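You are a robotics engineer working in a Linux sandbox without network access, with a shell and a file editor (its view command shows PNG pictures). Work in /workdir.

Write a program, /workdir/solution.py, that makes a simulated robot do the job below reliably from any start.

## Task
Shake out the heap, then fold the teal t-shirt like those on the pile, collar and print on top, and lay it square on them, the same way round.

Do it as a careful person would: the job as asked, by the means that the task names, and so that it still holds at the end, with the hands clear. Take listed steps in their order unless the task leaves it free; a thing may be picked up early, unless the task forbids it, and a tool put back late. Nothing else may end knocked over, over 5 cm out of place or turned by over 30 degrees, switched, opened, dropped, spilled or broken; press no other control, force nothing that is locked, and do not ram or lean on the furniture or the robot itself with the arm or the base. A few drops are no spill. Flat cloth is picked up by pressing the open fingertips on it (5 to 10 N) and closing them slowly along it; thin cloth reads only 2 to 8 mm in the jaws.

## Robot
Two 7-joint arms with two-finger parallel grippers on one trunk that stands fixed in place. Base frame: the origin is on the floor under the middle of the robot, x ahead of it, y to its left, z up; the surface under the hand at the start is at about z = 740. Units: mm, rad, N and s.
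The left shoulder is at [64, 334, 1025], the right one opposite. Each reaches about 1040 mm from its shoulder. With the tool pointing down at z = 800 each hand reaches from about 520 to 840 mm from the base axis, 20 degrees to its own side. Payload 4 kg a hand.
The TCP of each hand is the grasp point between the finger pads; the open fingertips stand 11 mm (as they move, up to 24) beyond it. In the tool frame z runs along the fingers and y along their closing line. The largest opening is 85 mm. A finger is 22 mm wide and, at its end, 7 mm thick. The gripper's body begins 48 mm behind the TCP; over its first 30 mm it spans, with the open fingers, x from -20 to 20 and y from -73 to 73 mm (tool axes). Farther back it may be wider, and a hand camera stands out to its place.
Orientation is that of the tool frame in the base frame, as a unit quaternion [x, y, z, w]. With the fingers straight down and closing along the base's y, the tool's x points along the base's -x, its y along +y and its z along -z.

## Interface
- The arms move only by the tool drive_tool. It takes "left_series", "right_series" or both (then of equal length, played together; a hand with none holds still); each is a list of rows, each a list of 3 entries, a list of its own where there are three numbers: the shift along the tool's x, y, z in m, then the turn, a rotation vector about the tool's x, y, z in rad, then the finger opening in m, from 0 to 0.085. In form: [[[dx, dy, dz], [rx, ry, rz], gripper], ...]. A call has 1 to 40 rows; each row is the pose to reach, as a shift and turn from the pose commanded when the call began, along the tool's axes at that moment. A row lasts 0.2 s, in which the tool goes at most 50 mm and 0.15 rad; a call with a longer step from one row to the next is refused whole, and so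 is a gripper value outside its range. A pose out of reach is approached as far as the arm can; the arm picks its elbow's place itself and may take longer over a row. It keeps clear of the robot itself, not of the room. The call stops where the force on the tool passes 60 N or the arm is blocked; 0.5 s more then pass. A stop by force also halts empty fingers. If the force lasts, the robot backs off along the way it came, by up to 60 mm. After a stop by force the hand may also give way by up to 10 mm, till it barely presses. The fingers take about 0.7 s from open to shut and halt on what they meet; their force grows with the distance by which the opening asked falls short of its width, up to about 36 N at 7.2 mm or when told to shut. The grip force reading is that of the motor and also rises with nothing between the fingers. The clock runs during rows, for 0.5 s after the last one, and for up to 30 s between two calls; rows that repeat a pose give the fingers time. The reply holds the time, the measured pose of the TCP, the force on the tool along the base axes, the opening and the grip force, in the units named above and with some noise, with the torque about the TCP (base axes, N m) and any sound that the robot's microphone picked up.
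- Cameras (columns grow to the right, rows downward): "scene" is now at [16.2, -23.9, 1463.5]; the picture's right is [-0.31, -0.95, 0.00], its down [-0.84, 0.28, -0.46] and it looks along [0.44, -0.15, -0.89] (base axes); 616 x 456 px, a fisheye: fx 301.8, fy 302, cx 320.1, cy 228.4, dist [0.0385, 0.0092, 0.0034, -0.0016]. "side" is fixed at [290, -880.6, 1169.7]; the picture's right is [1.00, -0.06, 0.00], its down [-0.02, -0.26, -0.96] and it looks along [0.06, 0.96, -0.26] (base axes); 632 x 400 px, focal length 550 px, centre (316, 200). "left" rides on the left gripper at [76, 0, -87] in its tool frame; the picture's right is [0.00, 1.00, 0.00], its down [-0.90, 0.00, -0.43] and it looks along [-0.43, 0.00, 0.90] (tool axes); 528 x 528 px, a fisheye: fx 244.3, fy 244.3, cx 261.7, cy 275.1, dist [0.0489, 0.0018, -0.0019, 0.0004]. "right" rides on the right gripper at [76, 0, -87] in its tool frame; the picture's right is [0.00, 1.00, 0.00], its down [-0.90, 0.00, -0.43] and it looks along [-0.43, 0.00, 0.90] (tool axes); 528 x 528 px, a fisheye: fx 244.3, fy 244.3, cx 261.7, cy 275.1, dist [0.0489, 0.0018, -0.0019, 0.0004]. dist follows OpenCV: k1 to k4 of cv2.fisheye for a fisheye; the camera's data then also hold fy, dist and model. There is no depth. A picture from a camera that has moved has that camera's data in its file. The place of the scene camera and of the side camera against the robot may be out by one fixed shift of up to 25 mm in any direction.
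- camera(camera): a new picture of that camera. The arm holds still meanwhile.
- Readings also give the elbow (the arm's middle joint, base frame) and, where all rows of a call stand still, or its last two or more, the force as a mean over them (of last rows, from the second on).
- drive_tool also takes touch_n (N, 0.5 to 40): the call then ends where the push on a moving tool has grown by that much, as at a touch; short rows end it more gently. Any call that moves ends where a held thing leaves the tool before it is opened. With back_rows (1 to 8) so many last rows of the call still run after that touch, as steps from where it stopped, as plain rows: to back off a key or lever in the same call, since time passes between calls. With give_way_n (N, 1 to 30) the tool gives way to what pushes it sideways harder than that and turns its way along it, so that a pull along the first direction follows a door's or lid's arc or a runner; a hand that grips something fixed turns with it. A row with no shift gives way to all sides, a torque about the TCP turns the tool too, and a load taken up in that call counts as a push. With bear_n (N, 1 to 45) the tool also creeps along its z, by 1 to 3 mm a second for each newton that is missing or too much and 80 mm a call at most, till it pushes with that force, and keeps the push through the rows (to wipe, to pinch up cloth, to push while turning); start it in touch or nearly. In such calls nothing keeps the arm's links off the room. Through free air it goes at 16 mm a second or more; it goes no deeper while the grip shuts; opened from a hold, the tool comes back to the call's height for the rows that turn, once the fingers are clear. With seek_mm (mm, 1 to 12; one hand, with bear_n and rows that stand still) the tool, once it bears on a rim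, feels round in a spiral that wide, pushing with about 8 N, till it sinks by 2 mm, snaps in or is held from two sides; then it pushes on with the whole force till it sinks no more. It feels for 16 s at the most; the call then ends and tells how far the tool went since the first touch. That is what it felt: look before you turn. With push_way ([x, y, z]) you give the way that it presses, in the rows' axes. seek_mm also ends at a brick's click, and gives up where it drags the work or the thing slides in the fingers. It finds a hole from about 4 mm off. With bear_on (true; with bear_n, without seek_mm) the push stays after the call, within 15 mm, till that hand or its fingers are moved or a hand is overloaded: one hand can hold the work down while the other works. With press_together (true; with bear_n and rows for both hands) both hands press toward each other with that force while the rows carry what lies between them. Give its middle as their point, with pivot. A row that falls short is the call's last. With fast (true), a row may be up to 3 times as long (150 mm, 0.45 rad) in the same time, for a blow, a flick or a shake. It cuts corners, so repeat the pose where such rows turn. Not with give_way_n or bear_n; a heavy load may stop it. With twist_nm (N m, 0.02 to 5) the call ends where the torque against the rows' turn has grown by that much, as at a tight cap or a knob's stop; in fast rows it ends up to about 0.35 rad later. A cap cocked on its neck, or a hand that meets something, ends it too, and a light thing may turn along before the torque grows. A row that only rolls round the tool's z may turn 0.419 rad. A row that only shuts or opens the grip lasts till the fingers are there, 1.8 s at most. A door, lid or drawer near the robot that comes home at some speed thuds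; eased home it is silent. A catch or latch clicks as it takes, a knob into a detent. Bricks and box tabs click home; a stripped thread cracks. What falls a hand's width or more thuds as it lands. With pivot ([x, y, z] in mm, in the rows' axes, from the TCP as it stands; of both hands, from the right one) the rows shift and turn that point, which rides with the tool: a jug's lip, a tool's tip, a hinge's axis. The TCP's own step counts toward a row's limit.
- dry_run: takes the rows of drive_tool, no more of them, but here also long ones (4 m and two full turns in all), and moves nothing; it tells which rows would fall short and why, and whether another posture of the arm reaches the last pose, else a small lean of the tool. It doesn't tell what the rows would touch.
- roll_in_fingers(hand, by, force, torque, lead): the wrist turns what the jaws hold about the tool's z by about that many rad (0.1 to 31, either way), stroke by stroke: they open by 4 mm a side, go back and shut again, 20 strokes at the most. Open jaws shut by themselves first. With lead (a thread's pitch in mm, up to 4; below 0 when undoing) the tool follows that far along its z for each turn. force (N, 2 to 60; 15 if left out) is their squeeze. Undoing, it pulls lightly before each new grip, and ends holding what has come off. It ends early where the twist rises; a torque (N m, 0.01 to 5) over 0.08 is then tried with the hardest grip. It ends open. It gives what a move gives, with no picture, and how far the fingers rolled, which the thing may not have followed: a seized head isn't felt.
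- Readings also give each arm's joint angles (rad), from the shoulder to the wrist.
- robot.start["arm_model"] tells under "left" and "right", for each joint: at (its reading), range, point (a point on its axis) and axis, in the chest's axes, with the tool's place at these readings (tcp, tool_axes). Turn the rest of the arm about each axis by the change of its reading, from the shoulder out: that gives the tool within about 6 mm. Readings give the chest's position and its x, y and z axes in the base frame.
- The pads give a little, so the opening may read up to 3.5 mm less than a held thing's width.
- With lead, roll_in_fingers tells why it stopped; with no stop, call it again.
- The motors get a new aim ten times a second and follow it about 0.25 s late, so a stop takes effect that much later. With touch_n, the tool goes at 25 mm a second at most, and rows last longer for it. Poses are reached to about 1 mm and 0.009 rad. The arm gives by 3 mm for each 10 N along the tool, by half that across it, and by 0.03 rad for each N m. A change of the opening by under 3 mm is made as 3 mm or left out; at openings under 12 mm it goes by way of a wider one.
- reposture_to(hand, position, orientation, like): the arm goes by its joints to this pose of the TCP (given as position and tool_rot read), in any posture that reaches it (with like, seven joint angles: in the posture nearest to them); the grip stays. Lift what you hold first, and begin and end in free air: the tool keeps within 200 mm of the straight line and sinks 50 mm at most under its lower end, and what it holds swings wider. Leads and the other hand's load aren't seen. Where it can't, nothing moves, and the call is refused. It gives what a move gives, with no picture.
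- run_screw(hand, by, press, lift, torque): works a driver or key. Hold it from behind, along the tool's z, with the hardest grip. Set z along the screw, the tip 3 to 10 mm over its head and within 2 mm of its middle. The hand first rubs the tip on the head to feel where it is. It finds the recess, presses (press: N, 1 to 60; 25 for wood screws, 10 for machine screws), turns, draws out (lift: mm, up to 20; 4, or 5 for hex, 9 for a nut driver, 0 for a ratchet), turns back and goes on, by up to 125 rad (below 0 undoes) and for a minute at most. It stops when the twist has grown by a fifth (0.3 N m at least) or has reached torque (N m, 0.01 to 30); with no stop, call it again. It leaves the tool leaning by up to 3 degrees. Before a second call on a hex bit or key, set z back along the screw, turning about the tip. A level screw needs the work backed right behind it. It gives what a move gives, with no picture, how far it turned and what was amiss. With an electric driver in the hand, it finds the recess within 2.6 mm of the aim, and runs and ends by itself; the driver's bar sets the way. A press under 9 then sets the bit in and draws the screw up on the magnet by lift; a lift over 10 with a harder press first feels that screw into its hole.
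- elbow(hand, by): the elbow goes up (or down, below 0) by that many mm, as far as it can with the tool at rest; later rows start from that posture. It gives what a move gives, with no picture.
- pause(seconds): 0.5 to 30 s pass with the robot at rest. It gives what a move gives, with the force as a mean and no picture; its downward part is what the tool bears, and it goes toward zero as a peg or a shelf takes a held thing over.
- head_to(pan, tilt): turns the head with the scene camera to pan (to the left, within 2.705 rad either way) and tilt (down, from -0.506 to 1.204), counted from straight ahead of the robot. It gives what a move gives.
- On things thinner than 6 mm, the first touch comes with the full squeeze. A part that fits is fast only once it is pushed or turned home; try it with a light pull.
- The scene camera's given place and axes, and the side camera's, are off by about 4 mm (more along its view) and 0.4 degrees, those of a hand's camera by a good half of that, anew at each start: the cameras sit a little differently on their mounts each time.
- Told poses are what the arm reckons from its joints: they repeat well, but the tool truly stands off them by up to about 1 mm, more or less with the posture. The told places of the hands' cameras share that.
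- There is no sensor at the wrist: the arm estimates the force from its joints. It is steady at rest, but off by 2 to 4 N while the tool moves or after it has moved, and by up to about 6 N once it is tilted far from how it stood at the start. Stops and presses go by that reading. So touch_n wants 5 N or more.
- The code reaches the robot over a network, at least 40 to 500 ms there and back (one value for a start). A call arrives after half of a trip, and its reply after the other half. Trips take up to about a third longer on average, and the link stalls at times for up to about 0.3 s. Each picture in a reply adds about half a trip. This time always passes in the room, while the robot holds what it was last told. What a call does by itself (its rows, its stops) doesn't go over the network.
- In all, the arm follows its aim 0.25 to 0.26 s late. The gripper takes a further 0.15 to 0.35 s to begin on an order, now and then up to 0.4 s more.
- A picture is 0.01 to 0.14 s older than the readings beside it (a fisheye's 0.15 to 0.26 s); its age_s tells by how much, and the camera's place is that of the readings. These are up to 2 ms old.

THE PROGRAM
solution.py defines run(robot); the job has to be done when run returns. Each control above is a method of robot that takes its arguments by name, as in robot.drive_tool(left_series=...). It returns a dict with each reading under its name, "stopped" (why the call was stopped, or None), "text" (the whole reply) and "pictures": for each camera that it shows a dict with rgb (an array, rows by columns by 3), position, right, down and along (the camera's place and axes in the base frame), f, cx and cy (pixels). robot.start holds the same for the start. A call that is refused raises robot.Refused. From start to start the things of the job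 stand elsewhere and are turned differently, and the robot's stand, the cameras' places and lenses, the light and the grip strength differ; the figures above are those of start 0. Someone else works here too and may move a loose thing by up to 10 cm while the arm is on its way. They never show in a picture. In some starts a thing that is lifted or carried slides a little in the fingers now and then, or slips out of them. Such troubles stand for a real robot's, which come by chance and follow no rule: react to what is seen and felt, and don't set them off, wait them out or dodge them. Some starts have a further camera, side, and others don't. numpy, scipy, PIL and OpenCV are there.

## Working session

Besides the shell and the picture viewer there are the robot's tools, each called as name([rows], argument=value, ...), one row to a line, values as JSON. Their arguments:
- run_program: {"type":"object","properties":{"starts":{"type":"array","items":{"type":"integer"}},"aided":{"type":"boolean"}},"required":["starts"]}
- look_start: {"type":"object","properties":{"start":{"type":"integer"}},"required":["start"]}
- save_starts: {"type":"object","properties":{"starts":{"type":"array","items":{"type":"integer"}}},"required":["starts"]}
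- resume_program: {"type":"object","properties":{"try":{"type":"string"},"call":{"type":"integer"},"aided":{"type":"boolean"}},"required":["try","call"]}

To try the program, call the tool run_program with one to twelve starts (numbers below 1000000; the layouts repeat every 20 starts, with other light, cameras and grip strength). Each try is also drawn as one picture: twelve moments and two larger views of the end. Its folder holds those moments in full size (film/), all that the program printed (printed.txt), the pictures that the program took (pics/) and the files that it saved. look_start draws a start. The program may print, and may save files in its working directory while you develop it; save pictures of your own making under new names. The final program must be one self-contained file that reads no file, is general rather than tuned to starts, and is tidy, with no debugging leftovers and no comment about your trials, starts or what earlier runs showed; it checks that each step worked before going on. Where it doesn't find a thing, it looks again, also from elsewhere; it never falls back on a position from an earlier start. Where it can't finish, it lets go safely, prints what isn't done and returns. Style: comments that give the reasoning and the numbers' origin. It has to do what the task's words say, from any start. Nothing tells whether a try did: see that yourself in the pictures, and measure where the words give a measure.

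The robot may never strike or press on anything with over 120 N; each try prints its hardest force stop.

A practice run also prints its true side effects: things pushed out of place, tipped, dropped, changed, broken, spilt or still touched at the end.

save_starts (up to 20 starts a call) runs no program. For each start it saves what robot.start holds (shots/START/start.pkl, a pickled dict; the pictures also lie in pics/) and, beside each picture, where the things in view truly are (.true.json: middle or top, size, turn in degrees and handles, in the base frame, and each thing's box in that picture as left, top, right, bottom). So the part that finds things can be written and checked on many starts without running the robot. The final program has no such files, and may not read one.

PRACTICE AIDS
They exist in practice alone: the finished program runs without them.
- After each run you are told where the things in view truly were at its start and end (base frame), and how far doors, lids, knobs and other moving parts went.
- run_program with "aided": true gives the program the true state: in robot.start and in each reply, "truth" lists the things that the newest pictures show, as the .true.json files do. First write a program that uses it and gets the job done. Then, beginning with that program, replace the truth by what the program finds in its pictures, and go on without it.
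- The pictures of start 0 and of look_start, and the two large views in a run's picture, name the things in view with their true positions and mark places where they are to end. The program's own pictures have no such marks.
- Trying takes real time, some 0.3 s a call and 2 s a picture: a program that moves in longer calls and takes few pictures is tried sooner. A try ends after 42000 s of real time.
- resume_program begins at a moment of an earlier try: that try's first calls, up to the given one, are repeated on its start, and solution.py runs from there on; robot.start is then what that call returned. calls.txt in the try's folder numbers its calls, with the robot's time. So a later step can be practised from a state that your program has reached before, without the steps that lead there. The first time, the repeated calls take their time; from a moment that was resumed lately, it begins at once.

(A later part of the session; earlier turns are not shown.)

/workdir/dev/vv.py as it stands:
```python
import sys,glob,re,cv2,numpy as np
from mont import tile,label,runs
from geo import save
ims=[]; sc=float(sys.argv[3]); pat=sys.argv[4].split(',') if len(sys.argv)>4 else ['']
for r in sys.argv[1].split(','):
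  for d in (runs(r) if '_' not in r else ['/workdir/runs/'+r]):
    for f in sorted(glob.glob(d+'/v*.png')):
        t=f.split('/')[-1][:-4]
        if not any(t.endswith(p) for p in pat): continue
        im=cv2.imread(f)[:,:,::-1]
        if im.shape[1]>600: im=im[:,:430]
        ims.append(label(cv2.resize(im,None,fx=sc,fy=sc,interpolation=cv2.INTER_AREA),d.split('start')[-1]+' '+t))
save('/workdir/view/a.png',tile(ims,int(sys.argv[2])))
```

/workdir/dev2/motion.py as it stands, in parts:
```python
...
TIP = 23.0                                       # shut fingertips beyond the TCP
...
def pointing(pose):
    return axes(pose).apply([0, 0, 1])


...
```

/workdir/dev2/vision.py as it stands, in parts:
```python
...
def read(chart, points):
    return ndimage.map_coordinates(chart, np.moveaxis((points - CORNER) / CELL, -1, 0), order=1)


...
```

```bash
ls -lt /workdir/runs | head -5; ls /workdir/runs/013* 2>/dev/null | head -20; df -h /workdir /tmp | cat; du -sh /workdir/runs
```

```text
total 304
drwxr-xr-x 4 agent agent 4096 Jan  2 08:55 012_start23
drwxr-xr-x 4 agent agent 4096 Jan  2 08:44 012_start39
drwxr-xr-x 4 agent agent 4096 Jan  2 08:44 012_start33
drwxr-xr-x 4 agent agent 4096 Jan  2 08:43 012_start37
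Filesystem      Size  Used Avail Use% Mounted on
/dev/vda        252G  5.2G   77G   7% /
/dev/vda        252G  5.2G   77G   7% /
3.6G	/workdir/runs
```

run_program(starts=[60,63,66,71,72,73,74,75,76,77,78,79], aided=true)

```text
start 60: the program ran to its end; ended at 232 s after 102 calls; force stops 0; side effects: none; picture: runs/014_start60/film.png
truly, at the start (base frame, mm): teal t-shirt middle [393.0, -157.0, 784.0], its own corners (two of the hem, then the upper outer ends) [[487.0, -149.0, 744.0], [383.0, -176.0, 742.0], [474.0, -32.0, 752.0], [462.0, -217.0, 741.0]], the middle of its top edge [284.0, -126.0, 745.0], 12% lying open; folded teal t-shirt middle [406.0, -609.0, 769.0], turned -89.0 degrees; folded teal t-shirt middle [420.0, -606.0, 749.0], turned -90.0 degrees
truly, at the end (base frame, mm): teal t-shirt middle [385.0, -609.0, 794.0], its own corners (two of the hem, then the upper outer ends) [[497.0, -572.0, 797.0], [486.0, -657.0, 787.0], [485.0, -598.0, 800.0], [472.0, -599.0, 785.0]], the middle of its top edge [561.0, -622.0, 781.0], 28% lying open; folded teal t-shirt middle [406.0, -609.0, 769.0], turned -89.0 degrees; folded teal t-shirt middle [420.0, -606.0, 749.0], turned -90.0 degrees
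truly, parts that move: light switch rocker turns from -7 (shut) to 7 (open) degrees: 7 at the start, 7 to 7 on the way, 7 at the end; second light switch rocker turns from -7 (shut) to 7 (open) degrees: 7 at the start, 7 to 7 on the way, 7 at the end; door lever turns from 0 (shut) to 40 (open) degrees: -0 at the start, -0 to -0 on the way, -0 at the end

start 63: the program ran to its end; ended at 239 s after 102 calls; force stops 0; side effects: none; picture: runs/014_start63/film.png
truly, at the start (base frame, mm): teal t-shirt middle [377.0, -112.0, 784.0], its own corners (two of the hem, then the upper outer ends) [[283.0, -120.0, 744.0], [387.0, -94.0, 742.0], [297.0, -238.0, 752.0], [308.0, -53.0, 741.0]], the middle of its top edge [486.0, -144.0, 745.0], 12% lying open; folded teal t-shirt middle [421.0, -587.0, 769.0], turned -96.0 degrees; folded teal t-shirt middle [435.0, -593.0, 749.0], turned -98.0 degrees
truly, at the end (base frame, mm): teal t-shirt middle [406.0, -586.0, 796.0], its own corners (two of the hem, then the upper outer ends) [[540.0, -553.0, 791.0], [536.0, -673.0, 781.0], [491.0, -635.0, 799.0], [491.0, -538.0, 797.0]], the middle of its top edge [580.0, -603.0, 781.0], 27% lying open; folded teal t-shirt middle [421.0, -587.0, 769.0], turned -96.0 degrees; folded teal t-shirt middle [435.0, -593.0, 749.0], turned -98.0 degrees
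truly, parts that move: light switch rocker turns from -7 (shut) to 7 (open) degrees: 7 at the start, 7 to 7 on the way, 7 at the end; second light switch rocker turns from -7 (shut) to 7 (open) degrees: 7 at the start, 7 to 7 on the way, 7 at the end; door lever turns from 0 (shut) to 40 (open) degrees: -0 at the start, -0 to -0 on the way, -0 at the end
trouble the folded shirt is askew or pleated

start 66: the program ran to its end; ended at 150 s after 63 calls; force stops 0; side effects: none; picture: runs/014_start66/film.png
truly, at the start (base frame, mm): teal t-shirt middle [393.0, -157.0, 784.0], its own corners (two of the hem, then the upper outer ends) [[487.0, -149.0, 744.0], [383.0, -176.0, 742.0], [474.0, -32.0, 752.0], [462.0, -217.0, 741.0]], the middle of its top edge [284.0, -126.0, 745.0], 12% lying open; folded teal t-shirt middle [408.0, -533.0, 769.0], turned -86.0 degrees; folded teal t-shirt middle [421.0, -525.0, 749.0], turned -87.0 degrees
truly, at the end (base frame, mm): teal t-shirt middle [590.0, -125.0, 744.0], its own corners (two of the hem, then the upper outer ends) [[262.0, 136.0, 742.0], [255.0, -324.0, 742.0], [768.0, -406.0, 742.0], [778.0, 123.0, 741.0]], the middle of its top edge [892.0, -140.0, 742.0], 92% lying open; second light switch rocker middle [986.0, -13.0, 1193.0], turned to 7.0 degrees (shut -7.0, open 7.0); light switch rocker middle [986.0, 14.0, 1193.0], turned to 7.0 degrees (shut -7.0, open 7.0)
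truly, parts that move: light switch rocker turns from -7 (shut) to 7 (open) degrees: 7 at the start, 7 to 7 on the way, 7 at the end; second light switch rocker turns from -7 (shut) to 7 (open) degrees: 7 at the start, 7 to 7 on the way, 7 at the end; door lever turns from 0 (shut) to 40 (open) degrees: -0 at the start, -0 to -0 on the way, -0 at the end
trouble the left arm fell short

start 71: the program ran to its end; ended at 230 s after 102 calls; force stops 0; side effects: none; picture: runs/014_start71/film.png
truly, at the start (base frame, mm): teal t-shirt middle [393.0, -157.0, 784.0], its own corners (two of the hem, then the upper outer ends) [[487.0, -149.0, 744.0], [383.0, -176.0, 742.0], [474.0, -32.0, 752.0], [462.0, -217.0, 741.0]], the middle of its top edge [284.0, -126.0, 745.0], 12% lying open; folded teal t-shirt middle [439.0, -627.0, 769.0], turned -105.0 degrees; folded teal t-shirt middle [450.0, -624.0, 749.0], turned -107.0 degrees
truly, at the end (base frame, mm): teal t-shirt middle [417.0, -620.0, 797.0], its own corners (two of the hem, then the upper outer ends) [[554.0, -606.0, 802.0], [509.0, -700.0, 791.0], [513.0, -647.0, 800.0], [500.0, -624.0, 789.0]], the middle of its top edge [574.0, -669.0, 785.0], 27% lying open; folded teal t-shirt middle [439.0, -627.0, 769.0], turned -105.0 degrees; folded teal t-shirt middle [450.0, -624.0, 749.0], turned -107.0 degrees
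truly, parts that move: light switch rocker turns from -7 (shut) to 7 (open) degrees: 7 at the start, 7 to 7 on the way, 7 at the end; second light switch rocker turns from -7 (shut) to 7 (open) degrees: 7 at the start, 7 to 7 on the way, 7 at the end; door lever turns from 0 (shut) to 40 (open) degrees: -0 at the start, -0 to -0 on the way, -0 at the end

start 72: the program ran to its end; ended at 213 s after 102 calls; force stops 0; side effects: none; picture: runs/014_start72/film.png
truly, at the start (base frame, mm): teal t-shirt middle [393.0, -157.0, 784.0], its own corners (two of the hem, then the upper outer ends) [[487.0, -149.0, 744.0], [383.0, -176.0, 742.0], [474.0, -32.0, 752.0], [462.0, -217.0, 741.0]], the middle of its top edge [284.0, -126.0, 745.0], 12% lying open; folded teal t-shirt middle [419.0, -476.0, 769.0], turned -93.0 degrees; folded teal t-shirt middle [433.0, -478.0, 749.0], turned -94.0 degrees
truly, at the end (base frame, mm): teal t-shirt middle [400.0, -473.0, 796.0], its own corners (two of the hem, then the upper outer ends) [[541.0, -417.0, 785.0], [511.0, -516.0, 794.0], [499.0, -468.0, 806.0], [489.0, -464.0, 794.0]], the middle of its top edge [570.0, -472.0, 781.0], 26% lying open; folded teal t-shirt middle [419.0, -476.0, 769.0], turned -93.0 degrees; folded teal t-shirt middle [433.0, -478.0, 749.0], turned -94.0 degrees
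truly, parts that move: light switch rocker turns from -7 (shut) to 7 (open) degrees: 7 at the start, 7 to 7 on the way, 7 at the end; second light switch rocker turns from -7 (shut) to 7 (open) degrees: 7 at the start, 7 to 7 on the way, 7 at the end; door lever turns from 0 (shut) to 40 (open) degrees: -0 at the start, -0 to -0 on the way, -0 at the end
trouble the folded shirt is askew or pleated

start 73: the program ran to its end; ended at 226 s after 101 calls; force stops 0; side effects: none; picture: runs/014_start73/film.png
truly, at the start (base frame, mm): teal t-shirt middle [393.0, -157.0, 784.0], its own corners (two of the hem, then the upper outer ends) [[487.0, -149.0, 744.0], [383.0, -176.0, 742.0], [474.0, -32.0, 752.0], [462.0, -217.0, 741.0]], the middle of its top edge [284.0, -126.0, 745.0], 12% lying open; folded teal t-shirt middle [420.0, -507.0, 769.0], turned -82.0 degrees; folded teal t-shirt middle [431.0, -495.0, 749.0], turned -83.0 degrees
truly, at the end (base frame, mm): teal t-shirt middle [396.0, -516.0, 797.0], its own corners (two of the hem, then the upper outer ends) [[488.0, -462.0, 783.0], [525.0, -559.0, 806.0], [491.0, -528.0, 802.0], [484.0, -475.0, 799.0]], the middle of its top edge [586.0, -495.0, 781.0], 29% lying open; folded teal t-shirt middle [420.0, -507.0, 769.0], turned -82.0 degrees; folded teal t-shirt middle [431.0, -495.0, 749.0], turned -83.0 degrees
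truly, parts that move: light switch rocker turns from -7 (shut) to 7 (open) degrees: 7 at the start, 7 to 7 on the way, 7 at the end; second light switch rocker turns from -7 (shut) to 7 (open) degrees: 7 at the start, 7 to 7 on the way, 7 at the end; door lever turns from 0 (shut) to 40 (open) degrees: -0 at the start, -0 to -0 on the way, -0 at the end

start 74: the program ran to its end; ended at 231 s after 101 calls; force stops 0; side effects: none; picture: runs/014_start74/film.png
truly, at the start (base frame, mm): teal t-shirt middle [393.0, -157.0, 784.0], its own corners (two of the hem, then the upper outer ends) [[487.0, -149.0, 744.0], [383.0, -176.0, 742.0], [474.0, -32.0, 752.0], [462.0, -217.0, 741.0]], the middle of its top edge [284.0, -126.0, 745.0], 12% lying open; folded teal t-shirt middle [441.0, -590.0, 769.0], turned -85.0 degrees; folded teal t-shirt middle [454.0, -582.0, 749.0], turned -86.0 degrees
truly, at the end (base frame, mm): teal t-shirt middle [423.0, -592.0, 794.0], its own corners (two of the hem, then the upper outer ends) [[571.0, -518.0, 790.0], [521.0, -621.0, 788.0], [519.0, -635.0, 815.0], [511.0, -552.0, 790.0]], the middle of its top edge [594.0, -593.0, 781.0], 28% lying open; folded teal t-shirt middle [441.0, -590.0, 769.0], turned -85.0 degrees; folded teal t-shirt middle [454.0, -582.0, 749.0], turned -86.0 degrees
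truly, parts that move: light switch rocker turns from -7 (shut) to 7 (open) degrees: 7 at the start, 7 to 7 on the way, 7 at the end; second light switch rocker turns from -7 (shut) to 7 (open) degrees: 7 at the start, 7 to 7 on the way, 7 at the end; door lever turns from 0 (shut) to 40 (open) degrees: -0 at the start, -0 to -0 on the way, -0 at the end

start 75: the program ran to its end; ended at 113 s after 49 calls; force stops 1, the hardest at 61 N; side effects: fair tee is still touched; picture: runs/014_start75/film.png
truly, at the start (base frame, mm): teal t-shirt middle [393.0, -157.0, 784.0], its own corners (two of the hem, then the upper outer ends) [[487.0, -149.0, 744.0], [383.0, -176.0, 742.0], [474.0, -32.0, 752.0], [462.0, -217.0, 741.0]], the middle of its top edge [284.0, -126.0, 745.0], 12% lying open; folded teal t-shirt middle [403.0, -558.0, 769.0], turned -91.0 degrees; folded teal t-shirt middle [417.0, -558.0, 749.0], turned -92.0 degrees
truly, at the end (base frame, mm): teal t-shirt middle [655.0, -176.0, 747.0], its own corners (two of the hem, then the upper outer ends) [[321.0, 76.0, 742.0], [350.0, -408.0, 741.0], [808.0, -501.0, 750.0], [803.0, 151.0, 749.0]], the middle of its top edge [704.0, -201.0, 746.0], 71% lying open; folded teal t-shirt middle [417.0, -558.0, 749.0], turned -92.0 degrees; folded teal t-shirt middle [403.0, -558.0, 769.0], turned -91.0 degrees
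truly, parts that move: light switch rocker turns from -7 (shut) to 7 (open) degrees: 7 at the start, 7 to 7 on the way, 7 at the end; second light switch rocker turns from -7 (shut) to 7 (open) degrees: 7 at the start, 7 to 7 on the way, 7 at the end; door lever turns from 0 (shut) to 40 (open) degrees: -0 at the start, -0 to -0 on the way, -0 at the end
trouble stopped in row 2 (right hand): the force on the tool passed its limit at 61 N (the readings are from after the stop); the commanded pose is now the measured one

start 76: the program ran to its end; ended at 236 s after 101 calls; force stops 0; side effects: none; picture: runs/014_start76/film.png
truly, at the start (base frame, mm): teal t-shirt middle [393.0, -157.0, 784.0], its own corners (two of the hem, then the upper outer ends) [[487.0, -149.0, 744.0], [383.0, -176.0, 742.0], [474.0, -32.0, 752.0], [462.0, -217.0, 741.0]], the middle of its top edge [284.0, -126.0, 745.0], 12% lying open; folded teal t-shirt middle [428.0, -560.0, 769.0], turned -83.0 degrees; folded teal t-shirt middle [439.0, -548.0, 749.0], turned -84.0 degrees
truly, at the end (base frame, mm): teal t-shirt middle [407.0, -564.0, 799.0], its own corners (two of the hem, then the upper outer ends) [[499.0, -483.0, 782.0], [539.0, -625.0, 784.0], [490.0, -549.0, 796.0], [487.0, -529.0, 794.0]], the middle of its top edge [592.0, -559.0, 791.0], 28% lying open; folded teal t-shirt middle [427.0, -560.0, 769.0], turned -83.0 degrees; folded teal t-shirt middle [439.0, -548.0, 749.0], turned -84.0 degrees
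truly, parts that move: light switch rocker turns from -7 (shut) to 7 (open) degrees: 7 at the start, 7 to 7 on the way, 7 at the end; second light switch rocker turns from -7 (shut) to 7 (open) degrees: 7 at the start, 7 to 7 on the way, 7 at the end; door lever turns from 0 (shut) to 40 (open) degrees: -0 at the start, -0 to -0 on the way, -0 at the end

start 77: the program ran to its end; ended at 236 s after 101 calls; force stops 0; side effects: none; picture: runs/014_start77/film.png
truly, at the start (base frame, mm): teal t-shirt middle [377.0, -112.0, 784.0], its own corners (two of the hem, then the upper outer ends) [[283.0, -120.0, 744.0], [387.0, -94.0, 742.0], [297.0, -238.0, 752.0], [308.0, -53.0, 741.0]], the middle of its top edge [486.0, -144.0, 745.0], 12% lying open; folded teal t-shirt middle [412.0, -510.0, 769.0], turned -85.0 degrees; folded teal t-shirt middle [424.0, -502.0, 749.0], turned -87.0 degrees
truly, at the end (base frame, mm): teal t-shirt middle [391.0, -505.0, 795.0], its own corners (two of the hem, then the upper outer ends) [[494.0, -425.0, 793.0], [506.0, -535.0, 787.0], [481.0, -546.0, 805.0], [475.0, -470.0, 794.0]], the middle of its top edge [573.0, -496.0, 781.0], 29% lying open; folded teal t-shirt middle [412.0, -510.0, 769.0], turned -85.0 degrees; folded teal t-shirt middle [424.0, -502.0, 749.0], turned -87.0 degrees
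truly, parts that move: light switch rocker turns from -7 (shut) to 7 (open) degrees: 7 at the start, 7 to 7 on the way, 7 at the end; second light switch rocker turns from -7 (shut) to 7 (open) degrees: 7 at the start, 7 to 7 on the way, 7 at the end; door lever turns from 0 (shut) to 40 (open) degrees: -0 at the start, -0 to -0 on the way, -0 at the end

start 78: the program ran to its end; ended at 217 s after 102 calls; force stops 0; side effects: none; picture: runs/014_start78/film.png
truly, at the start (base frame, mm): teal t-shirt middle [393.0, -157.0, 784.0], its own corners (two of the hem, then the upper outer ends) [[487.0, -149.0, 744.0], [383.0, -176.0, 742.0], [474.0, -32.0, 752.0], [462.0, -217.0, 741.0]], the middle of its top edge [284.0, -126.0, 745.0], 12% lying open; folded teal t-shirt middle [410.0, -636.0, 769.0], turned -83.0 degrees; folded teal t-shirt middle [422.0, -625.0, 749.0], turned -84.0 degrees
truly, at the end (base frame, mm): teal t-shirt middle [396.0, -633.0, 794.0], its own corners (two of the hem, then the upper outer ends) [[546.0, -522.0, 784.0], [506.0, -661.0, 796.0], [505.0, -662.0, 800.0], [472.0, -599.0, 794.0]], the middle of its top edge [563.0, -606.0, 781.0], 29% lying open; folded teal t-shirt middle [410.0, -636.0, 769.0], turned -83.0 degrees; folded teal t-shirt middle [422.0, -625.0, 749.0], turned -84.0 degrees
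truly, parts that move: light switch rocker turns from -7 (shut) to 7 (open) degrees: 7 at the start, 7 to 7 on the way, 7 at the end; second light switch rocker turns from -7 (shut) to 7 (open) degrees: 7 at the start, 7 to 7 on the way, 7 at the end; door lever turns from 0 (shut) to 40 (open) degrees: -0 at the start, -0 to -0 on the way, -0 at the end

start 79: the program ran to its end; ended at 233 s after 101 calls; force stops 0; side effects: none; picture: runs/014_start79/film.png
truly, at the start (base frame, mm): teal t-shirt middle [393.0, -157.0, 784.0], its own corners (two of the hem, then the upper outer ends) [[487.0, -149.0, 744.0], [383.0, -176.0, 742.0], [474.0, -32.0, 752.0], [462.0, -217.0, 741.0]], the middle of its top edge [284.0, -126.0, 745.0], 12% lying open; folded teal t-shirt middle [420.0, -560.0, 769.0], turned -99.0 degrees; folded teal t-shirt middle [433.0, -563.0, 749.0], turned -101.0 degrees
truly, at the end (base frame, mm): teal t-shirt middle [401.0, -548.0, 795.0], its own corners (two of the hem, then the upper outer ends) [[535.0, -500.0, 796.0], [503.0, -592.0, 788.0], [488.0, -568.0, 804.0], [509.0, -544.0, 796.0]], the middle of its top edge [571.0, -596.0, 781.0], 29% lying open; folded teal t-shirt middle [420.0, -560.0, 769.0], turned -99.0 degrees; folded teal t-shirt middle [433.0, -563.0, 749.0], turned -101.0 degrees
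truly, parts that move: light switch rocker turns from -7 (shut) to 7 (open) degrees: 7 at the start, 7 to 7 on the way, 7 at the end; second light switch rocker turns from -7 (shut) to 7 (open) degrees: 7 at the start, 7 to 7 on the way, 7 at the end; door lever turns from 0 (shut) to 40 (open) degrees: -0 at the start, -0 to -0 on the way, -0 at the end
```

```bash
cd /workdir/dev2; python3 prof.py 014; cd /workdir/runs; for s in 66 75; do echo == $s; tail -22 014_start$s/log.txt | cut -c1-260; done; cd /workdir/dev; python3 vv.py 014 5 0.8 _final
```

```text
60 (80, 55, 10, 20) | strip L [139. 137. 139.] R [143. 127. 125.] | final L [133. 136. 129.] 125 R [141. 139. 135.] 132 | flare -8 fold -7 t [355. 355.] col 31 pr [156.  -8. 160.] 827.0
63 (80, 55, 25, 20) | strip L [145. 147. 147.] R [133. 135. 131.] | final L [131. 129. 131.] 142 R [137. 139. 138.] 138 | flare -10 fold -3 t [355. 344.] col 27 pr [161. -18. 148.] 831.0
71 (80, 55, 25, 20) | strip L [141. 139. 139.] R [147. 139. 143.] | final L [143. 139. 135.] 141 R [135. 135. 135.] 133 | flare -10 fold -4 t [354. 348.] col 25 pr [160.  -2. 163.] 826.0
72 (90, 55, 10, 20) | strip L [145. 135. 143.] R [133. 131. 139.] | final L [131. 129. 125.] 132 R [131. 131. 127.] 131 | flare -16 fold -3 t [355. 349.] col 29 pr [156. -20. 136.] 827.0
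73 (80, 55, 10, 20) | strip L [145. 141. 145.] R [141. 137. 139.] | final L [145. 147. 141.] 139 R [147. 149. 141.] 139 | flare 6 fold 0 t [353. 351.] col 17 pr [162.   3. 170.] 826.0
74 (70, 55, 10, 20) | strip L [145. 143. 147.] R [133. 123. 127.] | final L [139. 141. 135.] 135 R [147. 139. 136.] 132 | flare 8 fold 1 t [340. 361.] col 31 pr [156. -11. 166.] 827.0
76 (90, 55, 10, 20) | strip L [153. 153. 149.] R [127. 119. 125.] | final L [142. 143. 135.] 141 R [133. 133. 133.] 132 | flare -5 fold 0 t [349. 357.] col 19 pr [160. -10. 172.] 834.0
77 (70, 55, 10, 20) | strip L [145. 141. 143.] R [145. 133. 129.] | final L [154. 155. 147.] 137 R [137. 135. 133.] 139 | flare 1 fold 2 t [347. 356.] col 25 pr [150.  -1. 174.] 822.0
78 (80, 65, 0, 15) | strip L [147. 147. 143.] R [137. 125. 129.] | final L [151. 149. 142.] 135 R [141. 137. 133.] 132 | flare 8 fold -6 t [344. 357.] col 33 pr [152.   2. 160.] 823.0
79 (70, 55, 25, 20) | strip L [165. 161. 159.] R [121. 121. 129.] | final L [156. 159. 149.] 136 R [131. 131. 129.] 146 | flare 1 fold 1 t [348. 349.] col 31 pr [158. -13. 166.] 828.0
== 66
#55 [2483s 135.3] drive lay_by_hem/release (4) | l [274.2, 119.7, 779.6] F[1.4, -1.4, 1.0] o30.0 | r [278.1, -322.3, 779.3] F[-0.5, 0.2, -1.6] o30.4 
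   q [0.562, 0.543, -0.281, 2.321, 0.471, 0.325, 0.744] [-0.201, 0.517, -0.298, 2.461, 0.442, 0.332, 0.756]
   st {"left": [275.0, 119.383, 756.0, -44.41, 90.0, 70.0, 30.0], "right": [275.0, -322.617, 756.0, 1.967, 97.0, -70.0, 30.0]}
#56 [2511s 136.9] drive lay_by_hem/release (3) | l [259.7, 119.6, 854.3] F[0.4, -1.1, -0.9] o30.0 | r [262.1, -322.9, 854.0] F[0.0, 0.9, -0.9] o30.4 
   q [0.41, 0.333, -0.49, 2.271, 0.284, 0.59, 0.878] [-0.424, 0.258, -0.536, 2.41, 0.202, 0.642, 0.983]
   st {"left": [260.0, 119.383, 831.0, -44.41, 90.0, 70.0, 30.0], "right": [260.0, -322.617, 831.0, 1.967, 97.0, -70.0, 30.0]}
#57 [2514s 140.9] drive measure/measure (9) | l [430.2, 419.3, 1083.2] F[1.4, 0.0, 0.2] o30.0 | r [369.9, -101.5, 1113.5] F[0.2, -0.9, 0.3] o85.1 
   q [-0.127, 0.161, 0.133, 1.562, -0.017, 1.415, 0.024] [0.679, 0.171, 0.056, 1.452, -0.007, 1.522, -0.625]
   st {"left": [430.0, 420.0, 1060.0, 13.671, 90.0, 0.0, 30.0], "right": [370.0, -101.617, 1090.0, 36.38, 90.0, 36.38, 85.0]}
#58 [2515s 142.2] drive measure/measure (2) | l [430.1, 419.4, 1083.2] F[1.4, 0.0, 0.2] o30.0 | r [369.9, -101.5, 1113.4] F[0.2, -0.9, 0.3] o85.1 
   q [-0.127, 0.161, 0.133, 1.562, -0.017, 1.415, 0.026] [0.679, 0.171, 0.056, 1.452, -0.007, 1.522, -0.625]
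   st {"left": [430.0, 420.0, 1060.0, 13.671, 90.0, 0.0, 30.0], "right": [370.0, -101.617, 1090.0, 36.38, 90.0, 36.38, 85.0]}
#59 pic right measure [[262.0, 136.0, 742.0], [255.0, -324.0, 742.0], [768.0, -406.0, 742.0], [778.0, 123.0, 741.0]] [892.0, -140.0, 742.0] 767.0
#60 [2518s 144.9] drive measure/measure (5) | l [430.2, 419.3, 1083.2] F[-0.4, -0.4, 0.3] o30.0 | r [679.8, -103.6, 1112.3] F[-0.8, 0.5, -0.8] o85.1 
   q [-0.127, 0.161, 0.133, 1.562, -0.017, 1.415, 0.024] [0.38, 0.752, 0.119, 0.553, -0.093, 1.618, -0.314]
   st {"left": [430.0, 420.0, 1060.0, 13.671, 90.0, 0.0, 30.0], "right": [684.0, -101.617, 1090.0, 20.103, 77.25, 20.103, 85.0]}
#61 pic right measure [[262.0, 136.0, 742.0], [255.0, -324.0, 742.0], [768.0, -406.0, 742.0], [778.0, 123.0, 741.0]] [892.0, -140.0, 742.0] 767.0
LAY A [ 919.6 -141.4] -2.0 True l [223. 309. 247. 247. 247. 247.] r [231. 297. 233. 229. 229. 231.] end [671. 667. 661.] print [160.   5. 170.]
#62 [2523s 149.6] drive fold_side/tuck (9) | l [852.3, -7.8, 817.8] F[0.4, -0.5, 4.5] o40.1 | r [273.0, 20.4, 807.7] F[0.1, -0.7, 0.6] o40.5 
   q [0.592, 1.185, 0.258, 0.833, 0.183, 0.503, -0.663] [1.018, 0.585, -0.005, 1.951, 0.009, 0.607, -1.07]
TROUBLE final the left arm fell short
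#63 pic scene trouble [[262.0, 136.0, 742.0], [255.0, -324.0, 742.0], [768.0, -406.0, 742.0], [778.0, 123.0, 741.0]] [892.0, -140.0, 742.0] 767.0
== 75
#40 pic scene shake [[532.0, 77.0, 898.0], [519.0, -397.0, 937.0], [524.0, -429.0, 1424.0], [526.0, 216.0, 1417.0]] [485.0, -171.0, 1320.0] 1431.0
#41 [1843s 99.7] drive lay_by_sleeves (19) | l [810.4, 201.1, 789.0] F[1.0, -2.5, 2.8] o4.1 | r [811.1, -446.2, 789.5] F[-0.9, 3.6, -0.4] o4.1 
   q [0.11, 1.251, -0.255, 0.553, 0.264, 1.168, 1.492] [-0.215, 1.248, -0.25, 0.557, 0.255, 1.169, 1.492]
   st {"left": [815.0, 202.049, 765.0, -9.619, 79.25, 90.0, 0.0], "right": [815.0, -447.951, 765.0, -8.879, 79.5, -90.0, 0.0]}
#42 [1892s 101.9] drive lay_by_sleeves/release (4) | l [810.3, 202.8, 787.4] F[0.8, -0.2, 1.8] o40.1 | r [810.7, -447.4, 788.1] F[-0.5, 0.5, -0.7] o39.6 
   q [0.106, 1.248, -0.255, 0.562, 0.264, 1.159, 1.492] [-0.216, 1.25, -0.25, 0.555, 0.255, 1.171, 1.494]
   st {"left": [815.0, 202.049, 765.0, -9.619, 79.25, 90.0, 40.0], "right": [815.0, -447.951, 765.0, -8.879, 79.5, -90.0, 40.0]}
#43 [1924s 103.3] drive lay_by_sleeves/release (3) | l [810.4, 223.0, 862.2] F[-1.5, 0.3, 0.5] o40.1 | r [810.1, -467.6, 862.7] F[-0.1, 0.8, -0.5] o40.1 
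   q [0.086, 1.182, -0.264, 0.471, 0.251, 1.316, 1.538] [-0.229, 1.215, -0.257, 0.391, 0.241, 1.367, 1.548]
   st {"left": [815.0, 222.049, 840.0, -9.619, 79.25, 90.0, 40.0], "right": [815.0, -467.951, 840.0, -8.879, 79.5, -90.0, 40.0]}
#44 [1932s 106.9] drive take_hem (7) | l [360.2, 97.1, 1043.4] F[-0.7, 0.0, 0.5] o84.7 | r [359.6, -343.0, 1043.5] F[-1.2, 1.4, -0.7] o85.2 
   q [1.342, 0.223, 0.859, 1.684, -0.176, 1.312, -0.449] [-0.143, 0.0, -0.096, 1.869, 0.0, 1.271, 0.049]
   st {"left": [360.0, 97.049, 1020.0, -37.829, 90.0, -37.829, 85.0], "right": [360.0, -342.951, 1020.0, -2.472, 90.0, -2.472, 85.0]}
#45 pic left take_hem [[321.0, 76.0, 742.0], [349.0, -408.0, 743.0], [808.0, -501.0, 750.0], [803.0, 151.0, 749.0]] [704.0, -201.0, 746.0] 779.0
#46 pic right take_hem [[321.0, 76.0, 742.0], [349.0, -408.0, 743.0], [808.0, -501.0, 750.0], [803.0, 151.0, 749.0]] [704.0, -201.0, 746.0] 779.0
#47 [1936s 110.6] drive take_hem (7) | l [340.3, 56.0, 813.0] F[0.1, -0.1, 0.9] o39.6 | r [371.6, -386.4, 812.9] F[-0.2, 1.2, 0.3] o40.3 
   q [0.679, 0.555, -0.126, 2.002, 0.113, 0.597, 0.621] [-0.595, 0.513, -0.548, 2.234, 0.538, 0.524, 1.276]
   st {"left": [340.839, 56.152, 790.0, -44.278, 90.0, 41.761, 40.0], "right": [371.515, -386.897, 790.0, -10.351, 90.0, -104.311, 40.0]}
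#48 [1956s 112.1] drive take_hem/pinch (2) | l [340.7, 55.3, 765.2] F[1.0, 0.2, 4.7] o39.6 | r [371.7, -386.8, 765.0] F[-0.5, 0.9, 2.9] o40.3 STOP stopped in row 2 (right hand): the force on the tool passed its limit at 61 N (the readings are from after the st
   q [0.7, 0.663, -0.099, 2.032, 0.14, 0.457, 0.597] [-0.463, 0.623, -0.379, 2.271, 0.677, 0.356, 1.147]
TROUBLE final stopped in row 2 (right hand): the force on the tool passed its limit at 61 N (the readings are from after the stop); the commanded pose is now the measured one
#49 pic scene trouble [[321.0, 76.0, 742.0], [350.0, -408.0, 741.0], [808.0, -501.0, 750.0], [803.0, 151.0, 749.0]] [704.0, -201.0, 746.0] 779.0
```

View /workdir/view/a.png

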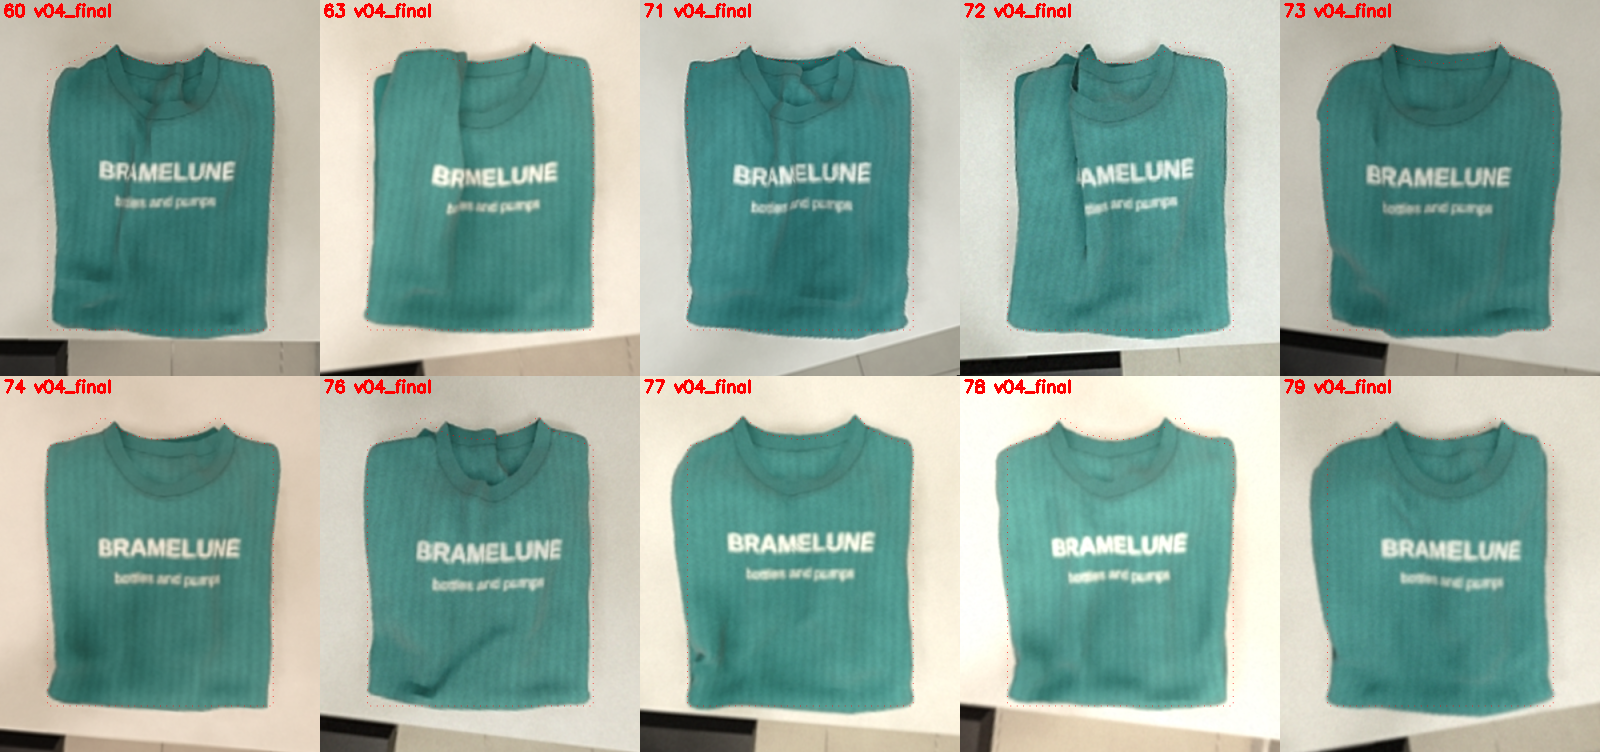

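```bash
cd /workdir/runs; tail -4 014_start66/calls.txt | cut -c1-600; echo; sed -n '47,50p' 014_start75/calls.txt | cut -c1-500; echo; grep -h TEXT 01*/log.txt | cut -c1-300 | sort | uniq -c | sort -rn | head; cd /workdir/dev2; cat > gaps.py <<'EOF'
import sys,glob,re,json,collections,numpy as np
exec(open('vision.py').read()); exec(open('motion.py').read())
G=collections.defaultdict(list)
for r in sys.argv[1].split(','):
  for d in sorted(glob.glob(f'/workdir/runs/{r}_*')):
    last=None; cnt=collections.Counter()
    for l in open(d+'/log.txt'):
        if l.startswith('TROUBLE'): break
        m=re.match(r'#(\d+) \[\S+ \S+\] drive (\S+) \((\d+)\) \| l (\[.*?\]) F.*\| r (\[.*?\]) F',l)
        if m: last=m
        if l.startswith('   st') and last:
            st=json.loads(l[6:]); cnt[last[2]]+=1
            for h,k in(('left',4),('right',5)):
                p=np.array(st[h]); e=np.array(json.loads(last[k]))-(p[:3]-TIP*pointing(p))
                G[last[2],cnt[last[2]],h].append((np.linalg.norm(e),d[-11:],e.round(1)))
for k,v in G.items():
    v.sort(key=lambda x:-x[0])
    if v[0][0]>4.5: print(k,len(v),'median',round(np.median([x[0] for x in v]),1),[(x[1][:3]+x[1][-2:],x[2].tolist()) for x in v[:3]])
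EOF
python3 gaps.py 012,014
```

```text
60 144.9 s drive_tool
61 145.3 s camera
62 149.6 s drive_tool
63 150.0 s camera

47 110.6 s drive_tool
48 112.1 s drive_tool
49 112.4 s camera

('take_end/pinch', 2, 'right') 24 median 4.4 [('01475', [0.3, 2.8, 4.4]), ('01471', [-0.0, 2.3, 4.6]), ('01223', [2.7, 0.9, 4.1])]
('take_hem/pinch', 1, 'left') 23 median 3.1 [('01460', [1.7, -1.1, 4.3]), ('01233', [1.2, -1.1, 3.3]), ('01238', [0.9, -0.7, 3.4])]
('lay_by_hem', 2, 'left') 23 median 1.0 [('01472', [-1.7, -4.4, 0.7]), ('01237', [1.7, -0.3, -2.5]), ('01232', [0.4, -2.4, 0.3])]
('lay_by_hem', 2, 'right') 23 median 1.7 [('01472', [-0.2, 5.6, 0.1]), ('01232', [0.2, 3.3, 0.6]), ('01476', [1.6, 2.1, -1.9])]
('fold_side/tuck', 1, 'left') 22 median 3.0 [('01237', [2.2, -4.4, 10.6]), ('01478', [1.5, -4.3, 9.4]), ('01236', [-1.5, -2.2, -6.7])]
('fold_side/tuck/pinch', 1, 'left') 22 median 4.8 [('01234', [1.2, -0.9, 5.9]), ('01477', [2.0, 2.5, 4.6]), ('01460', [1.7, 0.5, 5.1])]
('fold_side/tuck/pinch', 1, 'right') 22 median 4.4 [('01463', [0.2, 1.5, 5.3]), ('01460', [-0.0, 1.5, 5.2]), ('01476', [0.2, 1.4, 4.9])]
('fold_side/tuck/pinch', 2, 'left') 22 median 4.5 [('01234', [1.0, -1.0, 5.5]), ('01236', [1.3, -2.4, 4.8]), ('01237', [0.9, -2.2, 4.6])]
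('fold_side/tuck/pinch', 2, 'right') 22 median 4.5 [('01476', [1.3, 2.5, 4.8]), ('01460', [0.3, 1.5, 5.2]), ('01233', [0.5, 2.3, 4.6])]
('fold_side/tuck', 3, 'left') 22 median 0.9 [('01477', [-1.3, 3.3, -3.7]), ('01473', [0.4, -1.2, 0.9]), ('01460', [-0.2, -1.2, 0.5])]
('fold_side/tuck/release', 1, 'left') 22 median 0.7 [('01477', [-0.3, 4.1, -2.0]), ('01238', [0.9, -0.9, 0.6]), ('01473', [-0.7, -0.4, 0.7])]
('fold_side/tuck', 4, 'right') 22 median 1.7 [('01231', [1.1, 0.9, 4.4]), ('01237', [1.8, -1.1, 4.0]), ('01460', [0.4, 1.7, 2.0])]
('fold_side/tuck/pinch', 3, 'left') 22 median 4.1 [('01477', [-0.1, -0.6, 4.7]), ('01235', [0.6, -0.6, 4.6]), ('01238', [0.9, -1.1, 4.4])]
('fold_side/tuck/pinch', 3, 'right') 22 median 4.8 [('01477', [2.0, 2.5, 4.7]), ('01226', [2.0, 2.4, 4.3]), ('01238', [2.0, 0.9, 4.7])]
('fold_side/tuck/pinch', 4, 'left') 22 median 4.1 [('01477', [0.9, -1.2, 4.8]), ('01238', [1.8, -0.8, 4.1]), ('01460', [1.5, -0.9, 4.2])]
('fold_side/tuck/pinch', 4, 'right') 22 median 4.9 [('01226', [1.6, 3.2, 4.4]), ('01232', [1.2, 3.0, 4.3]), ('01471', [1.1, 3.1, 4.2])]
('stack/pinch', 1, 'left') 22 median 5.8 [('01237', [0.3, -1.0, 6.4]), ('01231', [1.2, -0.5, 6.3]), ('01234', [0.3, -0.4, 6.4])]
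('stack/pinch', 1, 'right') 22 median 4.4 [('01226', [1.1, 1.0, 4.5]), ('01231', [1.3, 1.2, 4.3]), ('01238', [1.5, 0.9, 4.3])]
('stack/pinch', 2, 'left') 22 median 6.0 [('01231', [2.3, -0.6, 6.6]), ('01234', [0.6, -1.2, 6.5]), ('01238', [1.2, -1.0, 6.4])]
('stack/pinch', 2, 'right') 22 median 4.9 [('01226', [1.8, 1.2, 5.2]), ('01231', [1.3, 0.9, 5.2]), ('01235', [1.0, 0.6, 5.3])]
('stack', 4, 'left') 22 median 6.3 [('01460', [4.9, -0.9, 8.1]), ('01238', [4.4, -1.1, 7.2]), ('01479', [4.4, -0.4, 7.3])]
('stack/release', 1, 'left') 22 median 7.8 [('01460', [5.8, -0.9, 9.8]), ('01479', [5.2, -1.3, 9.7]), ('01478', [5.5, -1.0, 9.2])]
```

```bash
cd /workdir/runs; for d in 014_*; do echo $d; grep "^LAY" $d/log.txt | cut -c5-170; done; cd /workdir/dev; python3 vv.py 014_start76,014_start79,014_start77,014_start60 6 0.62 _A,_B,_C
```

```text
014_start60
A [ 898.9 -108.7] 1.2 True l [209. 293. 243. 243. 243. 201.] r [221. 267. 221. 223. 223. 223.] end [647. 647. 651.] print [158.   9. 166.]
B [897.3  25.6] -1.2 True l [137. 131. 127. 119. 115. 111.] r [229. 331. 235. 237. 239. 243.] end [663. 671. 669.] print [162.   4. 172.]
C [893.    0.5] 0.7 True l [139. 139. 137. 137. 139. 139.] r [143. 135. 129. 127. 123. 125.] end [661. 675. 687.] print [162.   4. 172.]
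014_start63
A [ 907.7 -108.6] 1.5 True l [225. 291. 245. 245. 243. 237.] r [235. 279. 231. 231. 231. 233.] end [655. 659. 661.] print [160.  -2. 168.]
B [905.2  25.1] 1.9 True l [143. 145. 145. 145. 143. 141.] r [235. 305. 229. 229. 227. 227.] end [681. 677. 671.] print [162.   4. 172.]
C [907.6   0.5] 1.8 True l [145. 149. 147. 147. 149. 147.] r [133. 131. 133. 135. 135. 131.] end [685. 685. 687.] print [162.  -1. 174.]
014_start66
A [ 919.6 -141.4] -2.0 True l [223. 309. 247. 247. 247. 247.] r [231. 297. 233. 229. 229. 231.] end [671. 667. 661.] print [160.   5. 170.]
014_start71
A [ 913.2 -108.9] 1.9 True l [203. 291. 247. 245. 245. 251.] r [233. 283. 235. 239. 237. 241.] end [659. 661. 661.] print [164.   7. 170.]
B [901.1  34.5] 1.6 True l [137. 131. 133. 135. 135. 127.] r [237. 345. 239. 241. 241. 243.] end [693. 667. 659.] print [162.   3. 170.]
C [904.8   9.8] 2.2 True l [141. 137. 137. 139. 143. 139.] r [147. 141. 139. 139. 139. 143.] end [691. 673. 687.] print [164.    1.8 171.6]
014_start72
A [907.3 -64.8] 1.1 True l [197. 271. 239. 239. 239. 237.] r [235. 289. 233. 233. 235. 241.] end [665. 665. 667.] print [164.   1. 166.]
B [903.6  18.8] 1.0 True l [145. 139. 135. 137. 139. 141.] r [223. 307. 231. 225. 225. 229.] end [693. 679. 677.] print [162.   5. 170.]
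C [904.4  -8.7] 0.5 True l [145. 139. 133. 135. 139. 143.] r [133. 131. 131. 131. 131. 139.] end [689. 685. 695.] print [162.   -0.6 170.8]
014_start73
A [907.2 -60.3] 2.0 True l [219. 243. 245. 245. 245. 249.] r [231. 277. 227. 227. 227. 229.] end [653. 659. 667.] print [160.   6. 168.]
B [907.   39.5] 2.4 True l [133. 129. 129. 129. 129. 131.] r [223. 317. 225. 227. 227. 233.] end [687. 679. 677.] print [164.   7. 170.]
C [912.   14.8] 2.8 True l [145. 143. 139. 141. 141. 145.] r [141. 139. 133. 137. 137. 139.] end [689. 685. 695.] print [166.   8. 176.]
014_start74
A [ 923.7 -148.7] -1.0 True l [215. 301. 245. 245. 243. 241.] r [241. 281. 237. 237. 237. 235.] end [671. 663. 659.] print [160.   3. 170.]
B [925.2  -3.2] -0.9 True l [141. 141. 139. 141. 141. 143.] r [235. 317. 233. 231. 231. 231.] end [693. 669. 663.] print [160.   5. 174.]
C [928.6 -28.6] -0.8 True l [145. 143. 141. 143. 143. 147.] r [133. 129. 125. 123. 123. 127.] end [691. 675. 689.] print [160.    2.9 170.2]
014_start75
014_start76
A [ 915.4 -104.7] 0.0 True l [201. 285. 237. 239. 239. 237.] r [233. 287. 235. 235. 235. 239.] end [663. 665. 667.] print [168.  -5. 166.]
B [917.4  21. ] 1.7 True l [137. 137. 135. 135. 137. 137.] r [227. 333. 231. 227. 225. 227.] end [687. 671. 675.] print [168.  -2. 168.]
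C [919.2 -17.1] 1.5 True l [153. 155. 153. 153. 153. 149.] r [127. 123. 119. 119. 121. 125.] end [689. 685. 689.] print [168.   9. 170.]
014_start77
A [ 901.1 -112. ] -2.2 True l [231. 303. 243. 241. 243. 243.] r [241. 299. 235. 233. 233. 235.] end [661. 657. 651.] print [156.   3. 170.]
B [900.1  -8.8] -1.7 True l [137. 135. 135. 139. 137. 135.] r [233. 333. 233. 231. 229. 231.] end [689. 667. 659.] print [162.   5. 174.]
C [898.4 -25.4] -0.7 True l [145. 143. 141. 141. 143. 143.] r [145. 139. 135. 133. 131. 129.] end [683. 677. 685.] print [160.    1.  174.5]
014_start78
A [ 917.3 -166.5] -1.6 True l [227. 299. 247. 245. 245. 241.] r [233. 271. 231. 231. 231. 233.] end [663. 659. 653.] print [157.2   4.  168. ]
B [914.8  -5.8] -0.8 True l [141. 139. 139. 139. 139. 141.] r [237. 287. 229. 229. 229. 229.] end [685. 663. 657.] print [158.   5. 170.]
C [917.7 -28.6] -1.0 True l [147. 145. 145. 147. 145. 143.] r [137. 129. 125. 125. 125. 129.] end [683. 677. 679.] print [158.   4. 168.]
014_start79
A [ 911. -102.] -0.2 True l [209. 291. 241. 241. 241. 239.] r [241. 281. 231. 233. 233. 237.] end [665. 669. 669.] print [160.  -1. 166.]
B [905.5   2. ] -0.1 True l [153. 153. 153. 155. 151. 151.] r [227. 295. 225. 223. 221. 221.] end [691. 679. 683.] print [162.   6. 172.]
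C [907.2 -29. ] -1.1 True l [165. 163. 159. 161. 161. 159.] r [121. 121. 121. 121. 121. 129.] end [685. 683. 693.] print [162.   3. 174.]
```

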